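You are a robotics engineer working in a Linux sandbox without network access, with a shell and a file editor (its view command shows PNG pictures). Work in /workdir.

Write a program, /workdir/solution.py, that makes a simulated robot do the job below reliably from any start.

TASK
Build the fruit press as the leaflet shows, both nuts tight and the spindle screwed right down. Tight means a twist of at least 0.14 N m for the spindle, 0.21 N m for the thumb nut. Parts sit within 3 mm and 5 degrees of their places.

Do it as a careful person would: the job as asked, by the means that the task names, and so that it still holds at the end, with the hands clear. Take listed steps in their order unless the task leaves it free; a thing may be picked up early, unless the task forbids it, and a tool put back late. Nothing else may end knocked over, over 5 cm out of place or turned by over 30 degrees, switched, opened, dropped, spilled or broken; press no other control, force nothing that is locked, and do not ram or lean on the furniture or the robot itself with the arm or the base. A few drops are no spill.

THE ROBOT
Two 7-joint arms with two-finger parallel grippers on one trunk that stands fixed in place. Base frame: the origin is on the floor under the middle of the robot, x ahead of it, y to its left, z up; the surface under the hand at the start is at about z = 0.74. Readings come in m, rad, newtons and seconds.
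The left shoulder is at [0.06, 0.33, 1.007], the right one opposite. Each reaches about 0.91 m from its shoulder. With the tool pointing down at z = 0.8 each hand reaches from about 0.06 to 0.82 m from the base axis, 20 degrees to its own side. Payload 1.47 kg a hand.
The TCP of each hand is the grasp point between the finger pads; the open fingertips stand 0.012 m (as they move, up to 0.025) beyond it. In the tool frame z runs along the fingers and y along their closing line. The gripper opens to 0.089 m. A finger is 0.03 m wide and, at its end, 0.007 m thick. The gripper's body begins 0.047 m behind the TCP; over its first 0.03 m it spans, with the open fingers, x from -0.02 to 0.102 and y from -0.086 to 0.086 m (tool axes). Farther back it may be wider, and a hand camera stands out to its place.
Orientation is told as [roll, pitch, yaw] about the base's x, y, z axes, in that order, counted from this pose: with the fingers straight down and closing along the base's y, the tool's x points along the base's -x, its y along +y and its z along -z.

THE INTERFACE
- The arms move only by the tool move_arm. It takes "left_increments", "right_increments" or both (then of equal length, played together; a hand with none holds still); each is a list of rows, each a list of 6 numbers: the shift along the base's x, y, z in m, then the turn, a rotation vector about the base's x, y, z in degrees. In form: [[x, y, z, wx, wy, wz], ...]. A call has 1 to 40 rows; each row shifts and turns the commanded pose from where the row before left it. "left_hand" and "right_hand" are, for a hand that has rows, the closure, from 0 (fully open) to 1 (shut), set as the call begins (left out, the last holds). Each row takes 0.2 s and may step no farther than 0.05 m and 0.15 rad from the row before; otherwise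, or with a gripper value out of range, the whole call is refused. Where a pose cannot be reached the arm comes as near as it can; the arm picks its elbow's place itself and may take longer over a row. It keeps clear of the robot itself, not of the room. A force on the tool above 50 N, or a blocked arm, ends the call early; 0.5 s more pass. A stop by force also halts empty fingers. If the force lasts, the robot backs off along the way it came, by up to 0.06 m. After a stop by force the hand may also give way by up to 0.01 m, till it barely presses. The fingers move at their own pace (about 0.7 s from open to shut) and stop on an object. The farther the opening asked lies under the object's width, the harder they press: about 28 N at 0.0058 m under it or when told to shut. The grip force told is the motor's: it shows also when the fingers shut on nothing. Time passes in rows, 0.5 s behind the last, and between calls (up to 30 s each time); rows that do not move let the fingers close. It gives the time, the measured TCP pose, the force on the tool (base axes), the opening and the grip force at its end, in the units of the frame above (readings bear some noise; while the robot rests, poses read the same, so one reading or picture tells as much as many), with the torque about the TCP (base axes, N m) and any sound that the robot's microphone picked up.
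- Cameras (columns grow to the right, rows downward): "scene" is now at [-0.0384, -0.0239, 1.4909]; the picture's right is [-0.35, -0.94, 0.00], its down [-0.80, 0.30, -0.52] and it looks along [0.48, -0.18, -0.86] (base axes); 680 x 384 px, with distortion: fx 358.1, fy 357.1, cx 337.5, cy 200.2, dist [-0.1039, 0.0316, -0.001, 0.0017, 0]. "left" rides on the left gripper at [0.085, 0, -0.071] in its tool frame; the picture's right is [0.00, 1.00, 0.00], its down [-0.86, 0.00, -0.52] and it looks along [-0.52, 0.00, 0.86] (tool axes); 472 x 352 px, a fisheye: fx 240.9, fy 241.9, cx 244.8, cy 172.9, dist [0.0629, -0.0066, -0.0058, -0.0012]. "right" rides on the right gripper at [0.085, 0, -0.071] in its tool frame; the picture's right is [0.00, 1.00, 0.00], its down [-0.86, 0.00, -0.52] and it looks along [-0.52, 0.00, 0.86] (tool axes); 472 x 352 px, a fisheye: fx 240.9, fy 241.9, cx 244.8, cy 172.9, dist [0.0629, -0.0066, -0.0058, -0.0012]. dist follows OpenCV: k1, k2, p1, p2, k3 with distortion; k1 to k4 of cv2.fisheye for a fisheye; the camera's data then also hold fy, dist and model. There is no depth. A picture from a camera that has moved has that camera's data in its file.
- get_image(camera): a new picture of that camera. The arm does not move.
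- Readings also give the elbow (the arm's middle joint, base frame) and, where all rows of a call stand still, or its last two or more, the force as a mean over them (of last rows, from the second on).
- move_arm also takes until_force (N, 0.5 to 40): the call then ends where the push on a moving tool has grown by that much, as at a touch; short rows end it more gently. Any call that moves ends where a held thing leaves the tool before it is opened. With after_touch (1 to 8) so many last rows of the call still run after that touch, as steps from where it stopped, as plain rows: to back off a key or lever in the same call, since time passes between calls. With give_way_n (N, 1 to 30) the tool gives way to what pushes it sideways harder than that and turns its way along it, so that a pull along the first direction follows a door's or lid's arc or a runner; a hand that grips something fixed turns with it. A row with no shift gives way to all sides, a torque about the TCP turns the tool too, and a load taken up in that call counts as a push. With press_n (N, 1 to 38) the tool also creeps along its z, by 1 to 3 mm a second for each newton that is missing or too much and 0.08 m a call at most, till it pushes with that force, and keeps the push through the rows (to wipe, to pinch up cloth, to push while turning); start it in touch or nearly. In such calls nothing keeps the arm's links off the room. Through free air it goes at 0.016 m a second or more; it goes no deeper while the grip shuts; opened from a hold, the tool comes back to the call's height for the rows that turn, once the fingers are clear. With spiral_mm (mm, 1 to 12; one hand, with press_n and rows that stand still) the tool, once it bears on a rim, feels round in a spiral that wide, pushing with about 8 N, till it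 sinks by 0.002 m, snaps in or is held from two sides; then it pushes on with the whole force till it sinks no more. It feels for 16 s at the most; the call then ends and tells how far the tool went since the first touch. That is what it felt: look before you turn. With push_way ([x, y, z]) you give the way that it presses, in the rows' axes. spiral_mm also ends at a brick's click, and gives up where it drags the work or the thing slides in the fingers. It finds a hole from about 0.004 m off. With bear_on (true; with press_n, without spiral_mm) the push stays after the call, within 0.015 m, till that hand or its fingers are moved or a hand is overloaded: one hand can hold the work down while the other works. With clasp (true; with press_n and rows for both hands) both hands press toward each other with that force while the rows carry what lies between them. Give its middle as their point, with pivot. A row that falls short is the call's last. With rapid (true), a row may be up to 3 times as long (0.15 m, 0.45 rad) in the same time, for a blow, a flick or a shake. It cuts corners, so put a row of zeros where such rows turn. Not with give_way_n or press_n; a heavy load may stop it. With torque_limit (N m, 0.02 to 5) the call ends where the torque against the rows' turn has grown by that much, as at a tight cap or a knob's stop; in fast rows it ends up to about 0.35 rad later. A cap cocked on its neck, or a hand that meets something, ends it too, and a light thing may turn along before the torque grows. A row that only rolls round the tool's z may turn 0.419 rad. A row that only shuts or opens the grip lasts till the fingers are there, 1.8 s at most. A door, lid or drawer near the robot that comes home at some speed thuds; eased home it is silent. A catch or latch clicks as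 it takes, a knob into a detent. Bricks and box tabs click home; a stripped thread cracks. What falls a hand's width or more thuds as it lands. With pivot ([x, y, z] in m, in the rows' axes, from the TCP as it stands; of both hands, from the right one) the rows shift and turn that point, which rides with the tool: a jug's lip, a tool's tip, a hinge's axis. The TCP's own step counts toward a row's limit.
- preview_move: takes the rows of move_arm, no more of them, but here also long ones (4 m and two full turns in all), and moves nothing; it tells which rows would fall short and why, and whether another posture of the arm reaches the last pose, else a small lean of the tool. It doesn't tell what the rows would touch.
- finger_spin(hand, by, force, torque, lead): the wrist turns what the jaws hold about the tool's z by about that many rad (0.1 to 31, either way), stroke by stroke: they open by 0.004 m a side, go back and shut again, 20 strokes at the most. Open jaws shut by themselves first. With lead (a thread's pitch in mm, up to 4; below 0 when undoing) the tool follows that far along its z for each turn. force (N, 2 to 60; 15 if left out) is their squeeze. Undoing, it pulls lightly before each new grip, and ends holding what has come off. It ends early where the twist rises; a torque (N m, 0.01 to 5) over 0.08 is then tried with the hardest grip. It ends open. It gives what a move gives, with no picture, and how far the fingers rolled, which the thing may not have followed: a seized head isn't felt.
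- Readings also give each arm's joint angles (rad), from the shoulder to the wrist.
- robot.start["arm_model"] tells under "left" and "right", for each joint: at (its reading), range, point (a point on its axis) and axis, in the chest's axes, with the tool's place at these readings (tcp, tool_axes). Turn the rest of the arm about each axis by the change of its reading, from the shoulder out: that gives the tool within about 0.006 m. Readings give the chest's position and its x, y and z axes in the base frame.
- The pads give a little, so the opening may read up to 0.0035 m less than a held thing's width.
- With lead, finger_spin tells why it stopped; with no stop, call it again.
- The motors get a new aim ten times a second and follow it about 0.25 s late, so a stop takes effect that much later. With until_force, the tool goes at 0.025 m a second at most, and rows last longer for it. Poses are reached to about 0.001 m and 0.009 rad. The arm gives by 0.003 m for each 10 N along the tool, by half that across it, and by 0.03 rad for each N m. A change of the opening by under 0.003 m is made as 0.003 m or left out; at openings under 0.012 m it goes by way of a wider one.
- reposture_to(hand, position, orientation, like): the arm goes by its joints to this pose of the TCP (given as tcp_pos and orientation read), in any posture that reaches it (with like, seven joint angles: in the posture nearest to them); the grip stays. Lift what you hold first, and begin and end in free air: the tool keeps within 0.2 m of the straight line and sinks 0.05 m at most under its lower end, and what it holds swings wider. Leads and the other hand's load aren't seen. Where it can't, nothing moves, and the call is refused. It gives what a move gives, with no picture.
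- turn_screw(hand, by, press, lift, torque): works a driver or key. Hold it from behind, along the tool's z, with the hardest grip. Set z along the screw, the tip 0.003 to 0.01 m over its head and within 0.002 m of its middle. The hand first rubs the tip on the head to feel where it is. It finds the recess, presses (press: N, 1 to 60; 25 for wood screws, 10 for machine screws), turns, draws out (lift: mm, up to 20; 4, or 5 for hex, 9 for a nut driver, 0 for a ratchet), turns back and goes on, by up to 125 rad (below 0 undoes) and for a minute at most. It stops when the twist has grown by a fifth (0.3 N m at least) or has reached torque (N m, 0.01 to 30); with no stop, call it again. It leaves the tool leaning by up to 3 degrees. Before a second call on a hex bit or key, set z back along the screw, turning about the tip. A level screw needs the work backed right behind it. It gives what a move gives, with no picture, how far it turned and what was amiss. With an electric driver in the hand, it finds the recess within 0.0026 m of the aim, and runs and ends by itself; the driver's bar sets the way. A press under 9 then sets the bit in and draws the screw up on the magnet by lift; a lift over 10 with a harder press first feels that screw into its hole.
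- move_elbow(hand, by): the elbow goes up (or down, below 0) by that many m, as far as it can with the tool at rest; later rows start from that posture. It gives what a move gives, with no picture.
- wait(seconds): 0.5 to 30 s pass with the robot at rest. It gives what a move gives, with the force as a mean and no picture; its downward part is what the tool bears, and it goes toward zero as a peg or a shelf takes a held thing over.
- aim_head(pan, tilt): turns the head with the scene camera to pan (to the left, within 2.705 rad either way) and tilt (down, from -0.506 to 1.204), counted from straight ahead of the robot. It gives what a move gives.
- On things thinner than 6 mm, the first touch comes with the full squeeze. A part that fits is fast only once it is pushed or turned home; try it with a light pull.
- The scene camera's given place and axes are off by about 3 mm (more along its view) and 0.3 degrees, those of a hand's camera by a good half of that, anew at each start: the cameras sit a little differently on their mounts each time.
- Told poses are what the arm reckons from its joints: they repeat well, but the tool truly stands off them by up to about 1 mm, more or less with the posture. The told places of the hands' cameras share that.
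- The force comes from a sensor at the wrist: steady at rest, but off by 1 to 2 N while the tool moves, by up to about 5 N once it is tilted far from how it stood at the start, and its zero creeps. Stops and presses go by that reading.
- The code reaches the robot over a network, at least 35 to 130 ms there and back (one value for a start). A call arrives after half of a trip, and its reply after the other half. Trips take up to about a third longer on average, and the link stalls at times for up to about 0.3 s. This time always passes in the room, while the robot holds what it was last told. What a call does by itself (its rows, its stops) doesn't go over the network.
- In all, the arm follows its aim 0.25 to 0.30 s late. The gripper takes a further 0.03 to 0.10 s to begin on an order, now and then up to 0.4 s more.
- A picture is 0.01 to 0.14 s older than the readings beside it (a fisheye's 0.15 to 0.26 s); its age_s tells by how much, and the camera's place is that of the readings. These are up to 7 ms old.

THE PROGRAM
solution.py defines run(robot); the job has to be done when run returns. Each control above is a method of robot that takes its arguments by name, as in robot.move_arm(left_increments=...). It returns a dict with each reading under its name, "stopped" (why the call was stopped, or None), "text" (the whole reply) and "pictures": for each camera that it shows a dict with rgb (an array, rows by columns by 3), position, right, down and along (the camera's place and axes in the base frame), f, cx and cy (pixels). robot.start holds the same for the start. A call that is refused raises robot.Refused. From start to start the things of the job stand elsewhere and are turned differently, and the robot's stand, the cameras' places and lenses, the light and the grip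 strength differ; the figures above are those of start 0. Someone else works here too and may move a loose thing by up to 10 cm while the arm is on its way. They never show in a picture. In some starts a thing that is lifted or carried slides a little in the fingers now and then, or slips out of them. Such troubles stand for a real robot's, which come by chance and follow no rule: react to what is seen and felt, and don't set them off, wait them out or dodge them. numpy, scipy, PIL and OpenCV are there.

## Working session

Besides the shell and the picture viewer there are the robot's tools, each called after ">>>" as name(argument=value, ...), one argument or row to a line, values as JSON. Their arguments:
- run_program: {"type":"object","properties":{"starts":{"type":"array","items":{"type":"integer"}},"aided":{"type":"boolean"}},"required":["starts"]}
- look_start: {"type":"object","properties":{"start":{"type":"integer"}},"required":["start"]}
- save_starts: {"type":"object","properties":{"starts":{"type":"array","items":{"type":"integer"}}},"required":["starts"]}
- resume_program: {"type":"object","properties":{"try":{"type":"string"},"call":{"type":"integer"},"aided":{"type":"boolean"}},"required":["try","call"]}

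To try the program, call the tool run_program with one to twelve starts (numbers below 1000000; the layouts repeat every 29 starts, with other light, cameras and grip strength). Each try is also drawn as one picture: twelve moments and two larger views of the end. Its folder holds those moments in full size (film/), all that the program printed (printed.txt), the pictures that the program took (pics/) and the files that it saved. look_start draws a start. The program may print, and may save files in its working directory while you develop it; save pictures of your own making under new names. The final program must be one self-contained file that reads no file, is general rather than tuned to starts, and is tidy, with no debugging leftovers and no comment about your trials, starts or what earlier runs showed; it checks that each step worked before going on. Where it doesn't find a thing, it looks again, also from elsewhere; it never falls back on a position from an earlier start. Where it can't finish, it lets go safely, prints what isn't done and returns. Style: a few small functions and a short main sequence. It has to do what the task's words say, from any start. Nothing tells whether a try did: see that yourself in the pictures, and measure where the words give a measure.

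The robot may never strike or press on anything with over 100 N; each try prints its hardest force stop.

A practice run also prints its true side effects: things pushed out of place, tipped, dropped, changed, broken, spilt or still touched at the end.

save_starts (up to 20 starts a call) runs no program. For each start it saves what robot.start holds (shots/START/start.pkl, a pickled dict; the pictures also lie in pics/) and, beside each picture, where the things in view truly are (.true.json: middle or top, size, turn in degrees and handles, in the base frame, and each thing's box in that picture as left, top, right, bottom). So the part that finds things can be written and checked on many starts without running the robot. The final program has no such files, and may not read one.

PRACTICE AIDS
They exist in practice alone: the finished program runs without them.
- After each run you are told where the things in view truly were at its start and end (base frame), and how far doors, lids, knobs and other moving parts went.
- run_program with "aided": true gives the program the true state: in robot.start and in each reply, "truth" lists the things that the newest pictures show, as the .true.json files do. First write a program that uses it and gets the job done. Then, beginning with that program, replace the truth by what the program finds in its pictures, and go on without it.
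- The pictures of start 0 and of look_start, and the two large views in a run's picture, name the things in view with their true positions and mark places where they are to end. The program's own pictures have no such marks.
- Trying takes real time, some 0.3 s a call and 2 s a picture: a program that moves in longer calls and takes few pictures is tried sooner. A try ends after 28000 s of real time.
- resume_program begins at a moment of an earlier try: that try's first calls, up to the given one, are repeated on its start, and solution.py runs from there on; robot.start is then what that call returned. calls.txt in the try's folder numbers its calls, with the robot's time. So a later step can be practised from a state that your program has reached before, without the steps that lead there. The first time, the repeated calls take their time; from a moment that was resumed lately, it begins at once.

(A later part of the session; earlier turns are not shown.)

```bash
cd /workdir && wc -l src/*.py dev/*.py && cat src/geometry.py src/parts.py
```

```text
  149 src/geometry.py
  145 src/hand.py
  127 src/look.py
   16 src/main.py
   43 src/parts.py
  267 src/plan.py
   68 src/search.py
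  193 src/steps.py
  119 src/vision.py
   27 dev/cam.py
   30 dev/common.py
   13 dev/e1.py
   11 dev/e2.py
   10 dev/e3.py
   33 dev/e4.py
   23 dev/fits.py
   21 dev/g1.py
    6 dev/g2.py
   26 dev/g3.py
   12 dev/g4.py
   60 dev/geofit.py
   51 dev/hooks.py
   42 dev/lib0.py
   15 dev/mont.py
    9 dev/sv.py
   12 dev/t1.py
   18 dev/t2.py
   32 dev/t3.py
   10 dev/t4.py
   30 dev/t5.py
   48 dev/tri.py
 1666 total
import dataclasses
import functools
import itertools

import cv2
import numpy as np
from scipy.spatial.transform import Rotation

MM = 0.001


class Trouble(Exception):
    """A step did not go as it should."""


# ---------------------------------------------------------------- frames and shapes

def frame(at=(0, 0, 0), turn=(0, 0, 0)):
    """A pose as a 4x4 matrix, from a place and a rotation vector in degrees."""
    pose = np.eye(4)
    pose[:3, :3] = Rotation.from_rotvec(turn, degrees=True).as_matrix()
    pose[:3, 3] = at
    return pose


def yawed(degrees):
    return frame(turn=(0, 0, degrees))


def shifted(pose, x=0.0, y=0.0, z=0.0):
    return frame((x, y, z)) @ pose


def inverse(pose):
    return np.linalg.inv(pose)


def apply(pose, points):
    return np.asarray(points) @ pose[:3, :3].T + pose[:3, 3]


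def turn_of(pose):
    return Rotation.from_matrix(pose[:3, :3]).as_rotvec(degrees=True)


def around(radius, degrees, z=0):
    return radius * np.cos(np.radians(degrees)), radius * np.sin(np.radians(degrees)), z


def bearing_of(vector):
    return np.degrees(np.arctan2(vector[1], vector[0]))


def wrapped(degrees):
    return (degrees + 180) % 360 - 180


def apart(one, other):
    return np.linalg.norm(one[:3, 3] - other[:3, 3])


def both(make):
    return [make(-1), make(1)]


class Solid:
    """A box or a rod, or a hole of that form, within a part. Sizes and places are in mm."""

    def __init__(self, size, heights, at=(0, 0, 0), turn=(0, 0, 0), hole=False, seen=True):
        self.round, self.hole, self.seen = np.isscalar(size), hole, seen
        self.half = np.r_[np.broadcast_to(size, 2), heights[1] - heights[0]] * MM / 2
        self.pose = frame(np.multiply(at, MM), turn) @ frame((0, 0, np.mean(heights) * MM))
        self.back = inverse(self.pose)

    def distance(self, points):
        over = np.abs(self.back[:3, :3] @ points.T + self.back[:3, 3:])
        over = [np.hypot(*over[:2]), over[2]] if self.round else over
        over = over - self.half[int(self.round):, None]
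        return np.sqrt((np.maximum(over, 0) ** 2).sum(0)) + np.minimum(over.max(0), 0)

    def edges(self, eye, step):
        """Points along the edges and the outline seen from the eye, and their directions."""
        points, ways, lines = [], [], []
        if self.round:
            radius, height = self.half[1:]
            angle = np.linspace(0, 2 * np.pi, max(12, round(6.3 * radius / step)), endpoint=False)
            for z in (-height, height):
                points.append(np.c_[radius * np.cos(angle), radius * np.sin(angle), 0 * angle + z])
                ways.append(np.c_[-np.sin(angle), np.cos(angle), 0 * angle])
            x, y, _ = apply(self.back, eye)
            spread = np.degrees(np.arccos(radius / max(radius, np.hypot(x, y))))
            if not self.hole:
                lines = both(lambda s: (around(radius, bearing_of((x, y)) + s * spread), 2))
        else:
            for axis, a, b in itertools.product(range(3), (-1, 1), (-1, 1)):
                lines.append((np.roll([0, a, b], axis) * self.half, axis))
        for middle, axis in lines:
            count = max(1, round(2 * self.half[axis] / step))
            along = (2 * np.arange(count) + 1 - count) / (count + 0.5) * self.half[axis]
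            points.append(middle + np.outer(along, np.eye(3)[axis]))
            ways.append(np.tile(np.eye(3)[axis], (count, 1)))
        return apply(self.pose, np.vstack(points)), np.vstack(ways) @ self.pose[:3, :3].T


class Shape:
    """Solids and holes, taken in their order. `points` lie along all of its edges."""

    def __init__(self, *solids):
        self.solids = solids
        points = np.vstack([solid.edges(eye, 4 * MM)[0] for solid in solids for eye in np.diag((9, 9, 0))[:1 + solid.round]])
        self.low, self.high, self.radius = points.min(0), points.max(0), np.linalg.norm(points, axis=1).max()
        self.points = points[np.abs(self.distance(points)) < 0.2 * MM]

    def distance(self, points, horizon=0.02):
        """The signed distance of points from the shape, up to a horizon."""
        near = np.all((points > self.low - horizon) & (points < self.high + horizon), -1)
        result, close = np.full(near.shape, float(horizon)), points[near]
        gaps = result[near]
        for solid in self.solids if len(close) else ():
            own = solid.distance(close)
            gaps = np.maximum(gaps, -own) if solid.hole else np.minimum(gaps, own)
        result[near] = gaps
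        return result

    def edges(self, eye, step):
        points, ways = map(np.vstack, zip(*(solid.edges(eye, step) for solid in self.solids if solid.seen)))
        real = np.abs(self.distance(points)) < 0.2 * MM
        return points[real], ways[real]


def hidden(eye, points, bodies):
    """Which points lie behind one of the bodies, given as (shape, pose) pairs."""
    length = np.linalg.norm(eye - points, axis=1, keepdims=True)
    steps = np.c_[np.arange(1, 30, 2) * MM + 0 * length, 0.032 + np.linspace(0, 1, 70) * (length - 0.07)]
    rays = points[:, None] + (steps / length)[..., None] * (eye - points)[:, None]
    behind = np.zeros(len(points), bool)
    for shape, pose in bodies:
        behind[~behind] = shape.distance(apply(inverse(pose), rays[~behind]), 0).min(1) < -0.2 * MM
    return behind


def gap(shape, pose, bodies):
    """The least distance between a shape and the bodies, below 0 where they overlap."""
    gaps = [0.02]
    for other, place in bodies:
        if apart(pose, place) < shape.radius + other.radius + 0.02:
            gaps += [other.distance(apply(inverse(place) @ pose, shape.points)).min(),
                     shape.distance(apply(inverse(pose) @ place, other.points)).min()]
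    return min(gaps)


# ---------------------------------------------------------------- the kit

TABLE_Z = 0.74
BASE = Shape(*both(lambda s: Solid((100, 40), (0, 7), (0, s * 94, 0))),
             *both(lambda s: Solid((40, 24), (7, 32), (0, s * 100, 0))),
             Solid((30, 22), (28, 37), (-101, 0, 0), seen=False),
             Solid(176, (30, 46)), Solid(168, (34, 47), hole=True),
             Solid(136, (34, 50)), Solid(90, (34, 50), hole=True),
             *[Solid((12.6, 22.6), (34, 50), around(55, a), (0, 0, a), hole=True) for a in range(0, 360, 30)],
             *both(lambda s: Solid(14, (32, 184), (0, s * 100, 0))),
             *both(lambda s: Solid(7, (184, 214), (0, s * 100, 0))))
PLATE = Shape(Solid(87, (0, 14)), Solid(24, (14, 42)))
BLOCK = Shape(Solid(44.7, (0, 131)), Solid(25, (-1, 29), hole=True, seen=False))
STAVE_SIZES = ((22, 12), (3, 107)), ((19, 9), (0, 110))
STAVE = Shape(*[Solid(*sizes) for sizes in STAVE_SIZES])
LUGS = both(lambda s: Solid((20, 14), (2, 18), (s * 74, 0, 0)))
BLACK_HOOP = Shape(*LUGS, Solid(134, (0, 18)), Solid(126, (0, 18), hole=True), Solid(126, (-30, 50), hole=True, seen=False))
RED_HOOP = Shape(*LUGS, Solid(132, (0, 21)), Solid(126, (0, 18), hole=True), Solid(100, (17, 21), hole=True),
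                 Solid(100, (-30, 50), hole=True, seen=False))
BAR = Shape(Solid((232, 32), (0, 16)), Solid(14.5, (0, 16), hole=True),
            *both(lambda s: Solid(8.4, (0, 16), (s * 100, 0, 0), hole=True)))
NUT = Shape(Solid(18, (0, 6), seen=False), Solid(28, (6, 18)), Solid(8, (0, 18), hole=True))
SPINDLE = Shape(Solid(13.2, (0, 48)), Solid(24.3, (47.5, 66)), Solid(20.5, (47.5, 68)),
                Solid(13.6, (-45, 45), (0, 0, 57.5), (0, 90, 0)))
HOLDER = Shape(Solid((70, 60), (0, 30)), Solid(15, (4, 30), hole=True))
POCKETS = [frame((x * MM, y * MM, 6 * MM)) for x in range(-85, 86, 34) for y in (-36, 36)]
RACK = Shape(Solid((222, 108), (0, 17)), *[Solid((23, 13), (0, 11), p[:3, 3] / MM, hole=True) for p in POCKETS])
LEAFLET = Shape(Solid((60, 450), (0, 370), (26, 0, -15), (0, 30, 0)))

LYING_BLOCK = [frame((0, 0, 22.4 * MM), (90, 0, 0)) @ frame((0, 0, -65 * MM))]
LYING_STAVE = [frame((0, 0, z * MM), (90, 0, 0)) @ frame((0, 0, -55 * MM), (0, 0, roll)) for z, roll in ((6, 0), (11, 90))]
LYING_SPINDLE = [frame((0, 0, 12.5 * MM), (-84, 0, 0)) @ frame((0, 0, -58 * MM), (0, 0, roll)) for roll in (-6, 6)]

# Bounds of redness, blueness and brightness, counted from the table's.
RED = (0.3, 3), (-0.6, 1), (-3, 1)
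BLACK = (-1, -0.08), (0.08, 2), (-3, -0.2)
STEEL = (-1, -0.08), (0.12, 2), (-0.3, 3)
PAPER = (-1, -0.08), (0.12, 2), (0.2, 3)
BRASS = (-0.05, 0.3), (-3, -0.3), (-1, 3)
DARK_WOOD = (0.06, 0.3), (-0.45, -0.06), (-1, 0.4)
PALE_WOOD = (0, 0.25), (-0.45, -0.06), (-0.3, 1)
```

```bash
cd /workdir && cat src/vision.py src/search.py
```

```text
# ---------------------------------------------------------------- pictures

def table_grid(low, high, step):
    xs, ys = np.meshgrid(np.arange(low[0], high[0], step), np.arange(low[1], high[1], step), indexing="ij")
    return np.stack([xs, ys, 0 * xs + TABLE_Z], -1)


class View:
    """A picture with its camera. `blockers` are the (shape, pose) pairs that ride in front of it."""

    def __init__(self, picture, mount, blockers):
        self.lens, self.mount, self.blockers = picture, mount, blockers
        self.told = frame(picture["position"])
        axes = np.array([picture[name] for name in ("right", "down", "along")]).T
        self.told[:3, :3] = Rotation.from_matrix(axes).as_matrix()
        self.image = cv2.GaussianBlur(picture["rgb"].astype(np.float32), (0, 0), 0.6)
        self.images = [self.image]
        red, green, blue = np.moveaxis(np.log(self.image + 6), -1, 0)
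        self.tones = np.stack([red - green, blue - green, green], -1)
        pixels = self.project(table_grid((0.25, -0.75), (0.85, 0.4), 0.01))
        self.tones -= np.median(self.sample(pixels, self.tones)[self.sample(pixels, self.clear()) > 0.5], 0)

    @property
    def pose(self):
        return self.told @ self.mount

    def project(self, points, camera=None):
        x, y, z = np.moveaxis(apply(inverse(self.pose if camera is None else camera), points), -1, 0)
        radius = np.hypot(x, y) + 1e-9
        angle = np.minimum(np.arctan2(radius, z), 1.3)
        scale = angle * np.polyval([*self.lens["dist"][::-1], 1], angle ** 2) / radius
        return np.stack([self.lens["cx"] + self.lens["f"] * x * scale, self.lens["cy"] + self.lens["fy"] * y * scale], -1)

    def inside(self, pixels, margin=6):
        return np.all((pixels > margin) & (pixels < np.subtract(self.image.shape[1::-1], margin)), -1)

    def sample(self, pixels, image):
        return cv2.remap(image, pixels.astype(np.float32), None, cv2.INTER_LINEAR, borderMode=cv2.BORDER_CONSTANT)

    def clear(self, others=()):
        """A mask of the pixels that show neither the hand nor one of the other bodies."""
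        mask = np.pad(np.ones(np.subtract(self.image.shape[:2], 8), np.float32), 4)
        for shape, pose in [*self.blockers, *others]:
            for solid in [solid for solid in shape.solids if solid.distance(apply(inverse(pose), [self.pose[:3, 3]])) > 0.03]:
                pixels = self.project(apply(pose, solid.edges(np.ones(3), 5 * MM)[0]))
                if not solid.hole and self.inside(pixels).any():
                    cv2.fillConvexPoly(mask, cv2.convexHull(np.int32(pixels[self.inside(pixels, -40)] + 0.5)), 0)
        return cv2.erode(mask, np.ones((3, 3)))

    def outline(self, shape, pose, others, step):
        """The edge points of a shape that this picture should show, in the shape's own frame."""
        eye = self.pose[:3, 3]
        points, ways = shape.edges(apply(inverse(pose), eye), step)
        keep = self.inside(self.project(apply(pose, points)))
        keep[keep] = ~hidden(eye, apply(pose, points[keep]), [(shape, pose), *self.blockers, *others])
        return points[keep], ways[keep]

    def nearest_edges(self, pixels, normals, reach):
        """For each pixel, how far along its normal an edge lies in all images, and how clear it is."""
        offsets = np.arange(-reach - 1, reach + 1.1, 0.5)
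        line = pixels[:, None] + offsets[:, None] * normals[:, None]
        along = normals[:, None, ::-1] * (1, -1)
        profile = np.mean([[self.sample(line + side * along, image) for image in self.images] for side in (-1.2, 0, 1.2)], 0)
        slope = (np.linalg.norm(profile[:, :, 2:] - profile[:, :, :-2], axis=-1) / (profile.mean((2, 3))[..., None] + 30)).min(0)
        before, here, after = slope[:, :-2], slope[:, 1:-1], slope[:, 2:]
        peaks = np.where((here >= before) & (here > after), here, 0)
        best = np.argmax(np.sqrt(peaks) * np.exp(-(offsets[2:-2] / reach) ** 2), axis=1)
        before, here, after, peak = (a[np.arange(len(best)), best] for a in (before, here, after, peaks))
        between = np.clip(0.25 * (before - after) / np.minimum(before - 2 * here + after, -1e-6), -0.25, 0.25)
        return offsets[2:-2][best] + between, np.clip((peak - 0.02) / 0.06, 0, 1)


def adjust(views, shape, model, spread, others, start, reaches):
    """Find the values for which model(view, values), a pose and a camera, lays a shape's edges on
    those in the pictures. Returns them and how well the edges that fix them show, from 0 to 1."""
    values, step = np.array(start, float), np.linalg.norm(shape.high - shape.low) / 70
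    outlines = [(view, *view.outline(shape, model(view, values)[0], others, step)) for view in views]
    outlines = [outline for outline in outlines if len(outline[1]) > 5]
    if not outlines:
        return values, 0.0

    def pixels_of(view, points, change=0):
        pose, camera = model(view, values + change)
        return view.project(apply(pose, points), camera)

    for reach in reaches:
        rows = []
        for view, points, ways in outlines:
            pixels = pixels_of(view, points)
            normals = (pixels_of(view, points + ways * step) - pixels)[:, ::-1] * (1, -1)
            spacing = np.linalg.norm(normals, axis=1, keepdims=True) + 1e-9
            normals /= spacing
            slopes = [((pixels_of(view, points, change / 100) - pixels) * normals).sum(1) * 100 for change in np.diag(spread)]
            rows.append(np.column_stack([*view.nearest_edges(pixels, normals, reach), np.minimum(spacing, 2), *slopes]))
        gaps, clarity, share, slopes = np.split(np.vstack(rows), [1, 2, 3], axis=1)
        change, so_far, prior = np.zeros((len(spread), 1)), (values / np.maximum(spread, 1e-9))[:, None], np.eye(len(spread))
        for _ in range(6):
            weighted = slopes * share * clarity / (1 + ((gaps - slopes @ change) / (0.3 * reach)) ** 2)
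            change = np.linalg.solve(weighted.T @ slopes + prior, weighted.T @ gaps - so_far)
        values = values + change[:, 0] * spread
    leverage = (share * slopes @ np.linalg.inv(slopes.T @ (share * slopes) + prior) * slopes).sum(1, keepdims=True)
    return values, float(np.average(clarity * np.exp(-(gaps - slopes @ change) ** 2), weights=leverage))


def nudged(pose, values, pivot):
    """A pose shifted (mm) and turned (degrees) in the axes of a pivot."""
    return pivot @ frame(values[:3] * MM, values[3:6]) @ inverse(pivot) @ pose


def fit(views, shape, pose, others, spread, pivot=np.eye(4), starts=((0,) * 6,), reaches=(4, 3, 2, 1.5, 1.5)):
    """The pose near the given one that matches the pictures best, and how well it does. `spread` tells how
    far it may be off along and about the axes of the pivot, a frame within the shape."""
    pivot = pose @ pivot
    tries = [adjust(views, shape, lambda view, v: (nudged(pose, v, pivot), view.pose), spread, others, start, reaches)
             for start in starts]
    values, match = max(tries, key=lambda found: found[1] - 0.01 * np.linalg.norm(found[0] / np.maximum(spread, 1e-9)))
    return nudged(pose, values, pivot), match


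def top_view(views, masks, grid, colour):
    """Likeness to a colour and the edges' doubled direction on a level grid, over all views."""
    (low, high), likeness, edges, total = np.transpose(colour), 0, 0, 0.02
    for view, mask in zip(views, masks):
        pixels, way = view.project(grid), view.pose[:3, 3] - grid
        weight = view.sample(pixels, mask) * (0.1 * way[..., 2] / np.linalg.norm(way, axis=-1) ** 3) ** 1.5
        tones = view.sample(pixels, view.tones)
        down, across = np.gradient(tones * (1.5, 1.5, 1), axis=(0, 1))
        square = ((down + 1j * across) ** 2).sum(-1)
        likeness += weight * np.clip(np.minimum(tones - low, high - tones) / (0.06, 0.08, 0.2) + 0.5, 0, 1).prod(-1)
        edges += weight * square / (np.abs(square) + 0.05 ** 2)
        total += weight
    return likeness / total, edges / total


def stencils(shape, rest, step):
    """For each level of a shape seen from above: its height, where its colour and its edges lie."""
    sky = np.array([0, 0, 99.0])
    points, ways = shape.edges(apply(inverse(rest), sky), step / 2)
    points, ways = apply(rest, points), ways @ rest[:3, :3].T
    lifted = apply(inverse(rest), points[:, None] + np.outer(np.arange(3, 40, 3) * MM, (0, 0, 1)))
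    top = (np.abs(ways[:, 2]) < 0.5) & (shape.distance(lifted)[:, 0] > 0.15 * MM) & (shape.distance(lifted).min(1) > 0)
    points, ways = points[top], ways[top]
    span = int(np.hypot(*points[:, :2].T).max() / step) + 6
    patch = table_grid((-span * step,) * 2, ((span + 0.5) * step,) * 2, step) * (1, 1, 0)
    levels, found = np.round(points[:, 2] / (7 * MM)), []
    for level in [level for level in set(levels) if np.mean(levels == level) > 0.05]:
        here, height = levels == level, points[levels == level, 2].mean()
        below, above = (shape.distance(apply(inverse(rest), patch + (0, 0, height + z))) for z in (-MM, 12 * MM))
        edges = np.zeros(below.shape, complex)
        np.add.at(edges, tuple((points[here, :2] / step + span).round().astype(int).T), -(ways[here] @ (1, -1j, 0)) ** 2)
        inner, outer = (below < 0) & (above > 0), (below > 3 * MM) & (below < 9 * MM)
        found.append((height, here.mean() * (inner / max(1, inner.sum()) - outer / outer.sum()), edges / len(points)))
    return found


def search(views, shape, colour, rest, yaws, low, high, others=(), count=3, step=2 * MM):
    """The poses on the table where a shape's colour and edges show best, with their scores."""
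    grid, masks = table_grid(low, high, step), [view.clear(others) for view in views]
    scores = np.zeros((len(yaws), *grid.shape[:2]), np.float32)
    for height, paint, rim in stencils(shape, rest, step):
        likeness, edges = top_view(views, masks, grid + (0, 0, height), colour)
        for score, yaw in zip(scores, yaws):
            turn = cv2.getRotationMatrix2D((len(rim) // 2,) * 2, float(yaw), 1)
            turned = rim * np.exp(-2j * np.radians(yaw))
            for layer, kernel in ((likeness, paint / 2), (edges.real, turned.real), (edges.imag, -turned.imag)):
                kernel = cv2.warpAffine(np.float32(kernel), turn, kernel.shape)
                score += cv2.filter2D(np.float32(layer), -1, kernel, borderType=cv2.BORDER_CONSTANT)
    best, turn, found = scores.max(0), scores.argmax(0), []
    for _ in range(count):
        at = np.unravel_index(best.argmax(), best.shape)
        found.append((float(best[at]), frame(grid[at], (0, 0, yaws[turn[at]])) @ rest))
        best[np.linalg.norm(grid - grid[at], axis=-1) < 0.02] = -1
    return found


def leaflet_foot(views, low, high, step=4 * MM):
    """The middle of the edge that the leaflet stands on, facing away from the robot."""
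    grid = table_grid(low, high, step)
    paper = top_view(views, [view.clear() for view in views], grid, PAPER)[0] > 0.5
    blobs = cv2.findContours(np.uint8(paper), cv2.RETR_EXTERNAL, cv2.CHAIN_APPROX_NONE)[0]
    corners = cv2.approxPolyDP(cv2.convexHull(max(blobs, key=cv2.contourArea)), 3, True)[:, 0]
    corners = grid[corners[:, 1], corners[:, 0]]
    sides = [(a, b) for a, b in zip(corners, np.roll(corners, 1, 0)) if abs(a[1] - b[1]) > 0.15]
    a, b = sorted(min(sides, key=lambda side: side[0][0] + side[1][0]), key=lambda corner: corner[1])
    return frame((a + b) / 2, (0, 0, bearing_of(b - a) - 90))
```

```bash
cd /workdir && cat src/hand.py src/plan.py
```

```text
# ---------------------------------------------------------------- the hands

FULL_OPENING = 88.8 * MM
FULL_STRETCH = 0.637
DOWN = frame(turn=(0, 180, 0))
STILL = [0.0] * 6


def aimed(at, bearing=0.0, lean=0.0):
    """A tool pose, fingers down, its camera side toward a bearing and leaning to that side."""
    return frame(at, (0, 0, bearing + 180)) @ frame(turn=(0, -lean, 0)) @ DOWN


def backed(pose, distance):
    return pose @ frame((0, 0, -distance))


def tilt_of(pose):
    return np.degrees(np.arccos(np.clip(-pose[2, 2], -1, 1)))


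def finger_reach(opening):
    """How far the fingertips stand beyond the TCP."""
    return np.sqrt(0.055 ** 2 - (opening / 2 - 0.009) ** 2) - 0.030


@functools.cache
def gripper(opening):
    """The shape of the gripper in the tool frame."""
    half, tip = opening / MM / 2, finger_reach(opening) / MM
    solids = [Solid((40, 110), (-65, -46)), Solid((56, 124), (-95, -65)), Solid((74, 110), (-150, -95)),
              Solid(84, (-250, -150)), Solid((30, 36), (-135, -88), (-45, 0, 0)),
              Solid((32, 30), (-95, -62), (86, 0, 0)), Solid((50, 14), (-125, -95), (55, 0, 0))]
    for width, thickness, start, end in ((30, 7, 40, 0), (18, 14.5, 36, 6), (28, 19, 48, 36),
                                         (22, 27, 55, 48), (22, 43, 85, 55)):
        solids += both(lambda s: Solid((width, thickness), (tip - start, tip - end), (0, s * (half + thickness / 2), 0)))
    return Shape(*solids)


class Hand:
    """One arm with its gripper and camera. `latest` holds the robot's newest readings."""

    def __init__(self, robot, side, latest):
        self.robot, self.side, self.latest = robot, side, latest
        self.sign = 1 if side == "left" else -1
        self.shoulder = np.array([0.06, self.sign * 0.33, 1.007])
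        self.mount = self.held = None

    def call(self, control, **arguments):
        reply = getattr(self.robot, control)(**arguments)
        self.latest.update(reply)
        return reply

    def read(self, name):
        return np.array(self.latest[f"{self.side}_{name}"])

    @property
    def pose(self):
        turn = Rotation.from_euler("xyz", self.read("orientation")).as_rotvec(degrees=True)
        return frame(self.read("tcp_pos"), turn) @ DOWN

    def wrist(self, pose):
        """For a tool pose: how far the arm stretches, and how far its last joint turns."""
        way = (0, 0, -0.247) - apply(inverse(pose), self.shoulder)
        return np.hypot(way[2], np.hypot(way[0], way[1]) - 0.076), bearing_of(way)

    def contorted(self):
        joints = self.read("joint angles")
        return abs(joints[2]) > 0.7 or abs(joints[6]) > 2.7

    def within_reach(self, pose):
        """The pose, drawn toward the shoulder as far as the arm's length demands."""
        inward = (self.shoulder - apply(pose, (0, 0, -0.247))) * (1, 1, 0)
        for _ in range(4):
            pose = frame(inward / np.linalg.norm(inward) * max(0, self.wrist(pose)[0] - FULL_STRETCH)) @ pose
        return pose

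    def split(self, pose):
        """A pose as radius and heading from the shoulder, height, swing from the vertical and twist."""
        axis, way = np.cross((0, 0, -1), pose[:3, 2]), pose[:3, 3] - self.shoulder
        swing = axis / (np.linalg.norm(axis) + 1e-12) * tilt_of(pose)
        natural = bearing_of(apply(pose, (0, 0, -0.247)) - self.shoulder) + self.wrist(pose)[1]
        twist = natural + wrapped(bearing_of((frame(turn=-swing) @ pose)[:3, 0]) - natural)
        return np.r_[np.hypot(*way[:2]), bearing_of(way), pose[2, 3], swing, twist]

    def rows(self, poses, step, turn):
        """The increments that lead from where the tool is through the poses, in arcs about the shoulder."""
        path = [self.pose]
        for pose in poses:
            start, end = self.split(path[-1]), self.split(pose)
            change = np.abs(end - start)
            length = np.linalg.norm(change[:3] * (1, np.radians(max(start[0], end[0])), 1))
            count = int(max(length / step, (np.linalg.norm(change[3:6]) + change[6]) / turn)) + 1
            for state in np.linspace(start, end, count + 1)[1:]:
                at = self.shoulder * (1, 1, 0) + around(*state[:3])
                path.append(frame(at, state[3:6]) @ aimed((0, 0, 0), state[6]))
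        return [[*map(float, b[:3, 3] - a[:3, 3]), *map(float, turn_of(b @ inverse(a)))] for a, b in zip(path, path[1:])]

    def play(self, rows, opening=None, **options):
        """Run rows. Returns why they were stopped, if they were."""
        if opening is not None:
            options[f"{self.side}_hand"] = float(np.clip(1 - opening / FULL_OPENING, 0, 1))
        for first in range(0, len(rows), 40):
            reply = self.call("move_arm", **{f"{self.side}_increments": rows[first:first + 40]}, **options)
            if any("out of reach" in key for key in reply):
                raise Trouble(f"the {self.side} arm fell short")
            if reply["stopped"]:
                return reply["stopped"]
        return None

    def move(self, *poses, pace=1.0, opening=None):
        """Move through free air and come to rest."""
        stopped = self.play(self.rows(poses, 0.048 * pace, 8.4 * pace) + [STILL], opening, rapid=pace > 1)
        if stopped:
            raise Trouble(stopped)

    def line_up(self, pose, point):
        """Move to a pose so closely that a point, which rides with the tool there, is in its place."""
        for _ in range(4):
            self.move(pose)
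            if np.linalg.norm((apply(self.pose @ inverse(pose), point) - point)[:2]) < 0.3 * MM:
                return

    def creep(self, pose, force, step=5 * MM):
        """Move slowly till a touch. Returns how far short of the pose that was."""
        self.play(self.rows([pose], step, 2), until_force=force)
        return apart(self.pose, pose)

    def grip(self, opening):
        self.play([STILL], opening)
        return float(self.read("grip_width"))

    def reposture(self, pose):
        """Go to a pose with the elbow up and the wrist mid-range."""
        heading, twist = np.radians(self.split(pose)[[1, 6]])
        self.call("reposture_to", hand=self.side, position=pose[:3, 3].tolist(),
                  orientation=Rotation.from_matrix((pose @ DOWN)[:3, :3]).as_euler("xyz").tolist(),
                  like=[-self.sign * heading, 0, 0, 1.8, 0, 1.0, self.sign * (twist - heading)])

    def look(self):
        picture = self.call("get_image", camera=self.side)["pictures"][self.side]
        mount = np.eye(4) if self.mount is None else self.mount
        return View(picture, mount, [(gripper(round(max(0, self.read("grip_width") - 1.5 * MM), 3)), self.pose)])


# ---------------------------------------------------------------- things and how to hold them

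APPROACH = 55 * MM
UPRIGHT = np.eye(4)


@dataclasses.dataclass(eq=False)
class Grip:
    """The tool's pose in a part's frame, the part's width there, and how awkward it is."""
    pose: np.ndarray
    width: float
    cost: float

    @property
    def shut(self):
        return round(self.width, 3)

    @property
    def wide(self):
        return round(self.width + 14 * MM, 3)

    @property
    def loose(self):
        return round(self.width + 5 * MM, 3)


def pinch(width, x, z, lean, bearing=0, cost=0.0):
    """A grip whose fingers point at (x, 0) and whose lowest corner is at the height z, in mm."""
    tip = np.array([x, 0, z + 15 * abs(np.sin(np.radians(lean)))]) * MM
    return Grip(backed(aimed(tip, bearing, lean), finger_reach(width * MM)), width * MM, cost + (lean / 45) ** 2)


def turned(degrees, grip, out=0):
    """A grip moved out along the part's y, in mm, and then turned about its z."""
    return Grip(yawed(degrees) @ shifted(grip.pose, y=out * MM), grip.width, grip.cost)


def stave_grip(x, z, lean):
    """A grip on a stave's top, the cheaper the more of the pads bears on it."""
    grip = pinch(12, x, z, lean)
    across, _, along = apply(inverse(grip.pose), np.mgrid[-10.5:11, 0:1, 70.5:107].reshape(3, -1).T * MM).T
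    grip.cost += 300 / max(1, np.sum((np.abs(across) < 15 * MM) & (along < finger_reach(grip.width))))
    return grip


def flat_grips(width, height, z, turn, cost=0.0):
    """Slanting grips for a part that lies on its side, its axis at a height, and is to be stood up."""
    return [turned(turn, pinch(width, 15 * np.cos(np.radians(lean)) - height + 1.7, z, side * lean, 90 + 90 * side, cost))
            for lean in (35, 45, 55) for side in (-1, 1)]


LEANS = range(-45, 46, 15)
PLATE_GRIPS = [pinch(24, 0, 17, lean) for lean in LEANS]
BLOCK_GRIPS = [pinch(44, -lean / 5, 100, lean) for lean in LEANS]
STAVE_GRIPS = [stave_grip(x - lean / 4.5, z - abs(lean) / 20, lean) for lean in LEANS for x in range(-8, 9, 4) for z in (99, 93, 87)]
STAVE_GRIPS += flat_grips(12, 11, 80, 0, 5) + flat_grips(22, 6, 80, 90, 5)
LUG_GRIPS = [pinch(14, 83 - lean / 10, 1.5, side * lean, 90 - 90 * side, (lean / 20) ** 2) for lean in range(5, 31, 5) for side in (-1, 1)]
RIM_GRIPS = [turned(angle, pinch(18.3, -lean / 4, 9 - abs(lean) / 5, lean, bearing), 57)
             for angle in range(0, 180, 30) for lean in range(-30, 31, 15) for bearing in (0, 180)]
WALL_GRIPS = [turned(angle, pinch(4, -lean / 4, 3, lean, bearing, 3), 64.5)
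              for angle in (0, 45, 135) for lean in range(-30, 31, 15) for bearing in (0, 180)]
BAR_GRIPS = [pinch(32, x, 3, lean, cost=abs(x) / 30) for x in (-50, -25, 0, 25, 50) for lean in LEANS]
NUT_GRIPS = [pinch(29.5, 0, 4 - abs(lean) / 20, lean, cost=abs(lean) / 15) for lean in LEANS]
SPINDLE_GRIPS = [pinch(24, 0, 47, 0), *flat_grips(13.5, 9.4, 15.5, 90, 1)]


@dataclasses.dataclass(eq=False)
class Thing:
    """Something on the table. It looks the same turned by `period` degrees about its z, and may rest in several ways."""
    name: str
    shape: Shape
    colour: tuple = None
    period: int = 360
    grips: list = ()
    rests: list = (UPRIGHT,)
    pose: np.ndarray = None

    @property
    def middle(self):
        return frame((self.shape.low + self.shape.high) / 2)

    @property
    def twins(self):
        flips = [UPRIGHT, self.middle @ frame(turn=(180, 0, 0)) @ inverse(self.middle)][:1 + (self.shape is STAVE)]
        return [yawed(angle) @ flip for angle in range(0, 360, self.period) for flip in flips]


@dataclasses.dataclass
class Seat:
    """Poses for a part in the frame of an anchor, and how far it slides down into them."""
    anchor: Thing
    places: list
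    depth: float


class Bench:
    """What is known of the table, and the hands that work at it."""

    def __init__(self, robot):
        latest = dict(robot.start)
        self.right, self.left = self.hands = [Hand(robot, side, latest) for side in ("right", "left")]
        self.busy = self.left
        self.table = Thing("table", None, pose=UPRIGHT)
        self.leaflet = Thing("leaflet", LEAFLET)
        self.base = Thing("base", BASE, RED, 1)
        self.rack = Thing("rack", RACK, PALE_WOOD, 180)
        self.holder = Thing("holder", HOLDER, PALE_WOOD, 180)
        self.plate = Thing("plate", PLATE, DARK_WOOD, 15, PLATE_GRIPS)
        self.block = Thing("block", BLOCK, STEEL, 15, BLOCK_GRIPS, [UPRIGHT, *LYING_BLOCK])
        self.staves = [Thing("stave", STAVE, PALE_WOOD, 180, STAVE_GRIPS, [UPRIGHT, *LYING_STAVE]) for _ in POCKETS]
        self.black_hoop = Thing("black hoop", BLACK_HOOP, BLACK, 180, LUG_GRIPS + WALL_GRIPS)
        self.red_hoop = Thing("red hoop", RED_HOOP, RED, 180, RIM_GRIPS)
        self.bar = Thing("crossbar", BAR, RED, 180, BAR_GRIPS)
        self.nuts = [Thing("thumb nut", NUT, BRASS, 15, NUT_GRIPS) for _ in range(2)]
        self.spindle = Thing("spindle", SPINDLE, STEEL, 180, SPINDLE_GRIPS, [shifted(UPRIGHT, z=4 * MM), *LYING_SPINDLE])
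        self.things = [self.leaflet, self.base, self.rack, *self.staves, self.black_hoop, self.red_hoop, self.bar,
                       self.block, self.plate, self.holder, *self.nuts, self.spindle]

    def bodies(self, *but):
        return [(thing.shape, thing.pose) for thing in self.things if thing.pose is not None and thing not in but]

    def racked(self):
        """The staves that stand in the rack."""
        return [stave for stave in self.staves if stave.pose is not None
                and any(apart(stave.pose, self.rack.pose @ pocket) < 5 * MM for pocket in POCKETS)]

    def looks(self, thing):
        """The shape to look for, which for the rack includes its staves, and the bodies that may hide it."""
        if thing is not self.rack:
            return thing.shape, self.bodies(thing)
        places = [inverse(thing.pose) @ stave.pose for stave in self.racked()] if thing.pose is not None else POCKETS
        staves = [Solid(*sizes, place[:3, 3] / MM) for place in places for sizes in STAVE_SIZES]
        return Shape(*RACK.solids, *staves), self.bodies(thing, *self.racked())

    def put(self, thing, pose):
        """Note a thing's pose. The rack's staves go with it."""
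        if thing is self.rack:
            for stave, pocket in zip(self.staves, POCKETS) if thing.pose is None else ():
                stave.pose = pose @ pocket
            for stave in self.racked() if thing.pose is not None else ():
                stave.pose = pose @ inverse(thing.pose) @ stave.pose
        thing.pose = pose

    def free_spots(self, thing):
        """Points on the table with room for a thing, the nearest to the press first."""
        spots = table_grid((0.26, -0.66), (0.63, 0.3), 0.04).reshape(-1, 3)
        taken = np.vstack([apply(pose, shape.points) for shape, pose in self.bodies(thing)])
        room = np.linalg.norm(spots[:, None, :2] - taken[:, :2], axis=-1).min(1) - thing.shape.high[0]
        return sorted(spots[room > min(0.045, 0.8 * room.max())], key=lambda spot: np.linalg.norm(spot - self.base.pose[:3, 3]))

    def stopovers(self, thing):
        """Seats where a thing can be put down for a new grip."""
        if thing.shape is STAVE:
            empty = [pocket for pocket in POCKETS if all(apart(stave.pose, self.rack.pose @ pocket) > 5 * MM for stave in self.racked())]
            empty.sort(key=lambda pocket: apart(self.rack.pose @ pocket, self.base.pose))
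            yield from (Seat(self.rack, [pocket], 11 * MM) for pocket in empty[:6])
        if thing is self.spindle:
            yield Seat(self.holder, [frame((0, 0, 18 * MM), (0, 0, yaw)) for yaw in range(0, 180, 20)], 12 * MM)
        for spot in self.free_spots(thing)[:18:3] if thing is not self.spindle else ():
            yield from (Seat(self.table, [frame(spot, (0, 0, yaw))], 0) for yaw in range(0, thing.period, 45))

    def room(self, tool, opening, *but):
        """How far the gripper stays from the table and from all things but the named ones."""
        shape = gripper(opening)
        return min(gap(shape, tool, self.bodies(*but)), 8 * (apply(tool, shape.points)[:, 2].min() - TABLE_Z))

    def sky(self, tool, load=None):
        """The pose above a tool's at which it and its load, a (thing, grip pose) pair, pass over everything."""
        low = apply(tool, gripper(0.02).points)[:, 2].min()
        if load:
            low = min(low, apply(tool @ inverse(load[1]), load[0].shape.points)[:, 2].min())
        high = max(TABLE_Z + 0.214, *(pose[2, 3] + shape.high[2] for shape, pose in self.bodies(self.leaflet, load and load[0])), 0)
        return shifted(tool, z=max(0, high + 15 * MM - low))


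# ---------------------------------------------------------------- choosing a way

@dataclasses.dataclass
class Plan:
    hand: Hand
    thing: Thing
    grip: Grip
    pick: np.ndarray
    lift: list
    seat: Seat
    place: np.ndarray

    @property
    def goal(self):
        return self.seat.anchor.pose @ self.place


def strain(hand, tool):
    """How awkward a tool pose is for an arm. Infinite where it cannot take it."""
    stretch, twist = hand.wrist(tool)
    spread = np.linalg.norm((apply(tool, (0, 0, -0.247)) - hand.shoulder)[:2])
    if not 0.16 < stretch <= FULL_STRETCH or abs(twist) > 155 or spread < 0.2 or tilt_of(tool) > 65:
        return np.inf
    return (twist / 180) ** 4 + (tilt_of(tool) / 90) ** 2 + max(0, stretch - 0.6) * 10 + max(0, 0.24 - stretch) * 10


def way_up(bench, hand, tool, load, aside=(0, 0)):
    """The poses from a tool's up to its sky, or None if the gripper or its load would touch something."""
    thing, grip = load
    rise, path = bench.sky(tool, (thing, grip.pose))[2, 3] - tool[2, 3], []
    for height in [*(z for z in np.cumsum(np.arange(4, 60, 5)) * MM if z < rise), rise]:
        pose = hand.within_reach(shifted(tool, *aside, height))
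        allowed = min(3 * MM, np.linalg.norm((pose - tool)[:2, 3]) - 1.5 * MM)
        if gap(thing.shape, pose @ inverse(grip.pose), bench.bodies(thing)) < allowed or bench.room(pose, grip.loose, thing) < -0.5 * MM:
            return None
        path.append(pose)
    return path


def crowding(room):
    return np.inf if room < -0.5 * MM else 3 * max(0, 1 - room / (10 * MM)) ** 2


def choose(bench, things, seat):
    """The easiest way to bring one of the things into a seat, or None."""

    @functools.cache
    def picking(hand, thing, grip, twin):
        tool = thing.pose @ twins[twin] @ grip.pose
        room = min(bench.room(tool, grip.shut, thing), *(bench.room(backed(tool, back), grip.wide, thing) for back in (0, 0.02, APPROACH)))
        asides = [(0, 0)] + [around(size, angle)[:2] for size in (0.025, 0.05) for angle in range(0, 360, 45)]
        if crowding(room) < np.inf and gap(gripper(grip.wide), tool, [(thing.shape, thing.pose)]) > 0.5 * MM:
            for aside in asides if thing is bench.bar else asides[:1]:
                if lift := way_up(bench, hand, tool, (thing, grip), aside):
                    return crowding(room), tool, lift
        return np.inf, None, None

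    @functools.cache
    def placing(hand, grip, place):
        tool = seat.anchor.pose @ places[place] @ grip.pose
        cost = crowding(min(bench.room(tool, opening, things[0]) for opening in (grip.shut, grip.loose)))
        return cost if cost < np.inf and way_up(bench, hand, tool, (things[0], grip)) else np.inf

    twins, options = things[0].twins, []
    places = [place @ twin for place in seat.places for twin in twins]
    for hand, grip in itertools.product(bench.hands, things[0].grips):
        ends = [(strain(hand, seat.anchor.pose @ place @ grip.pose), number) for number, place in enumerate(places)]
        ends = [end for end in ends if end[0] < np.inf]
        for thing, twin in itertools.product(things, range(len(twins))) if ends else ():
            start = grip.cost + 0.8 * (hand is not bench.busy) + strain(hand, thing.pose @ twins[twin] @ grip.pose)
            start -= 6 * np.linalg.norm(thing.pose[:3, 3] - bench.right.shoulder)
            options += [(start + end, hand, grip, thing, twin, place) for end, place in ends if start < np.inf]
    least, best = np.inf, None
    for cost, hand, grip, thing, twin, place in sorted(options, key=lambda option: option[0]):
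        if cost < least and cost + placing(hand, grip, place) < least:
            extra, tool, lift = picking(hand, thing, grip, twin)
            if cost + placing(hand, grip, place) + extra < least:
                least, best = cost + placing(hand, grip, place) + extra, Plan(hand, thing, grip, tool, lift, seat, places[place])
    return best


def detour(bench, things, seat):
    """A way to put one of the things down where it can be taken again and brought into a seat, or None."""
    stand_in = dataclasses.replace(things[0])
    for stop in bench.stopovers(things[0]):
        if plan := choose(bench, things, stop):
            stand_in.pose = plan.goal
            if choose(bench, [stand_in], seat):
                return plan
    return None
```

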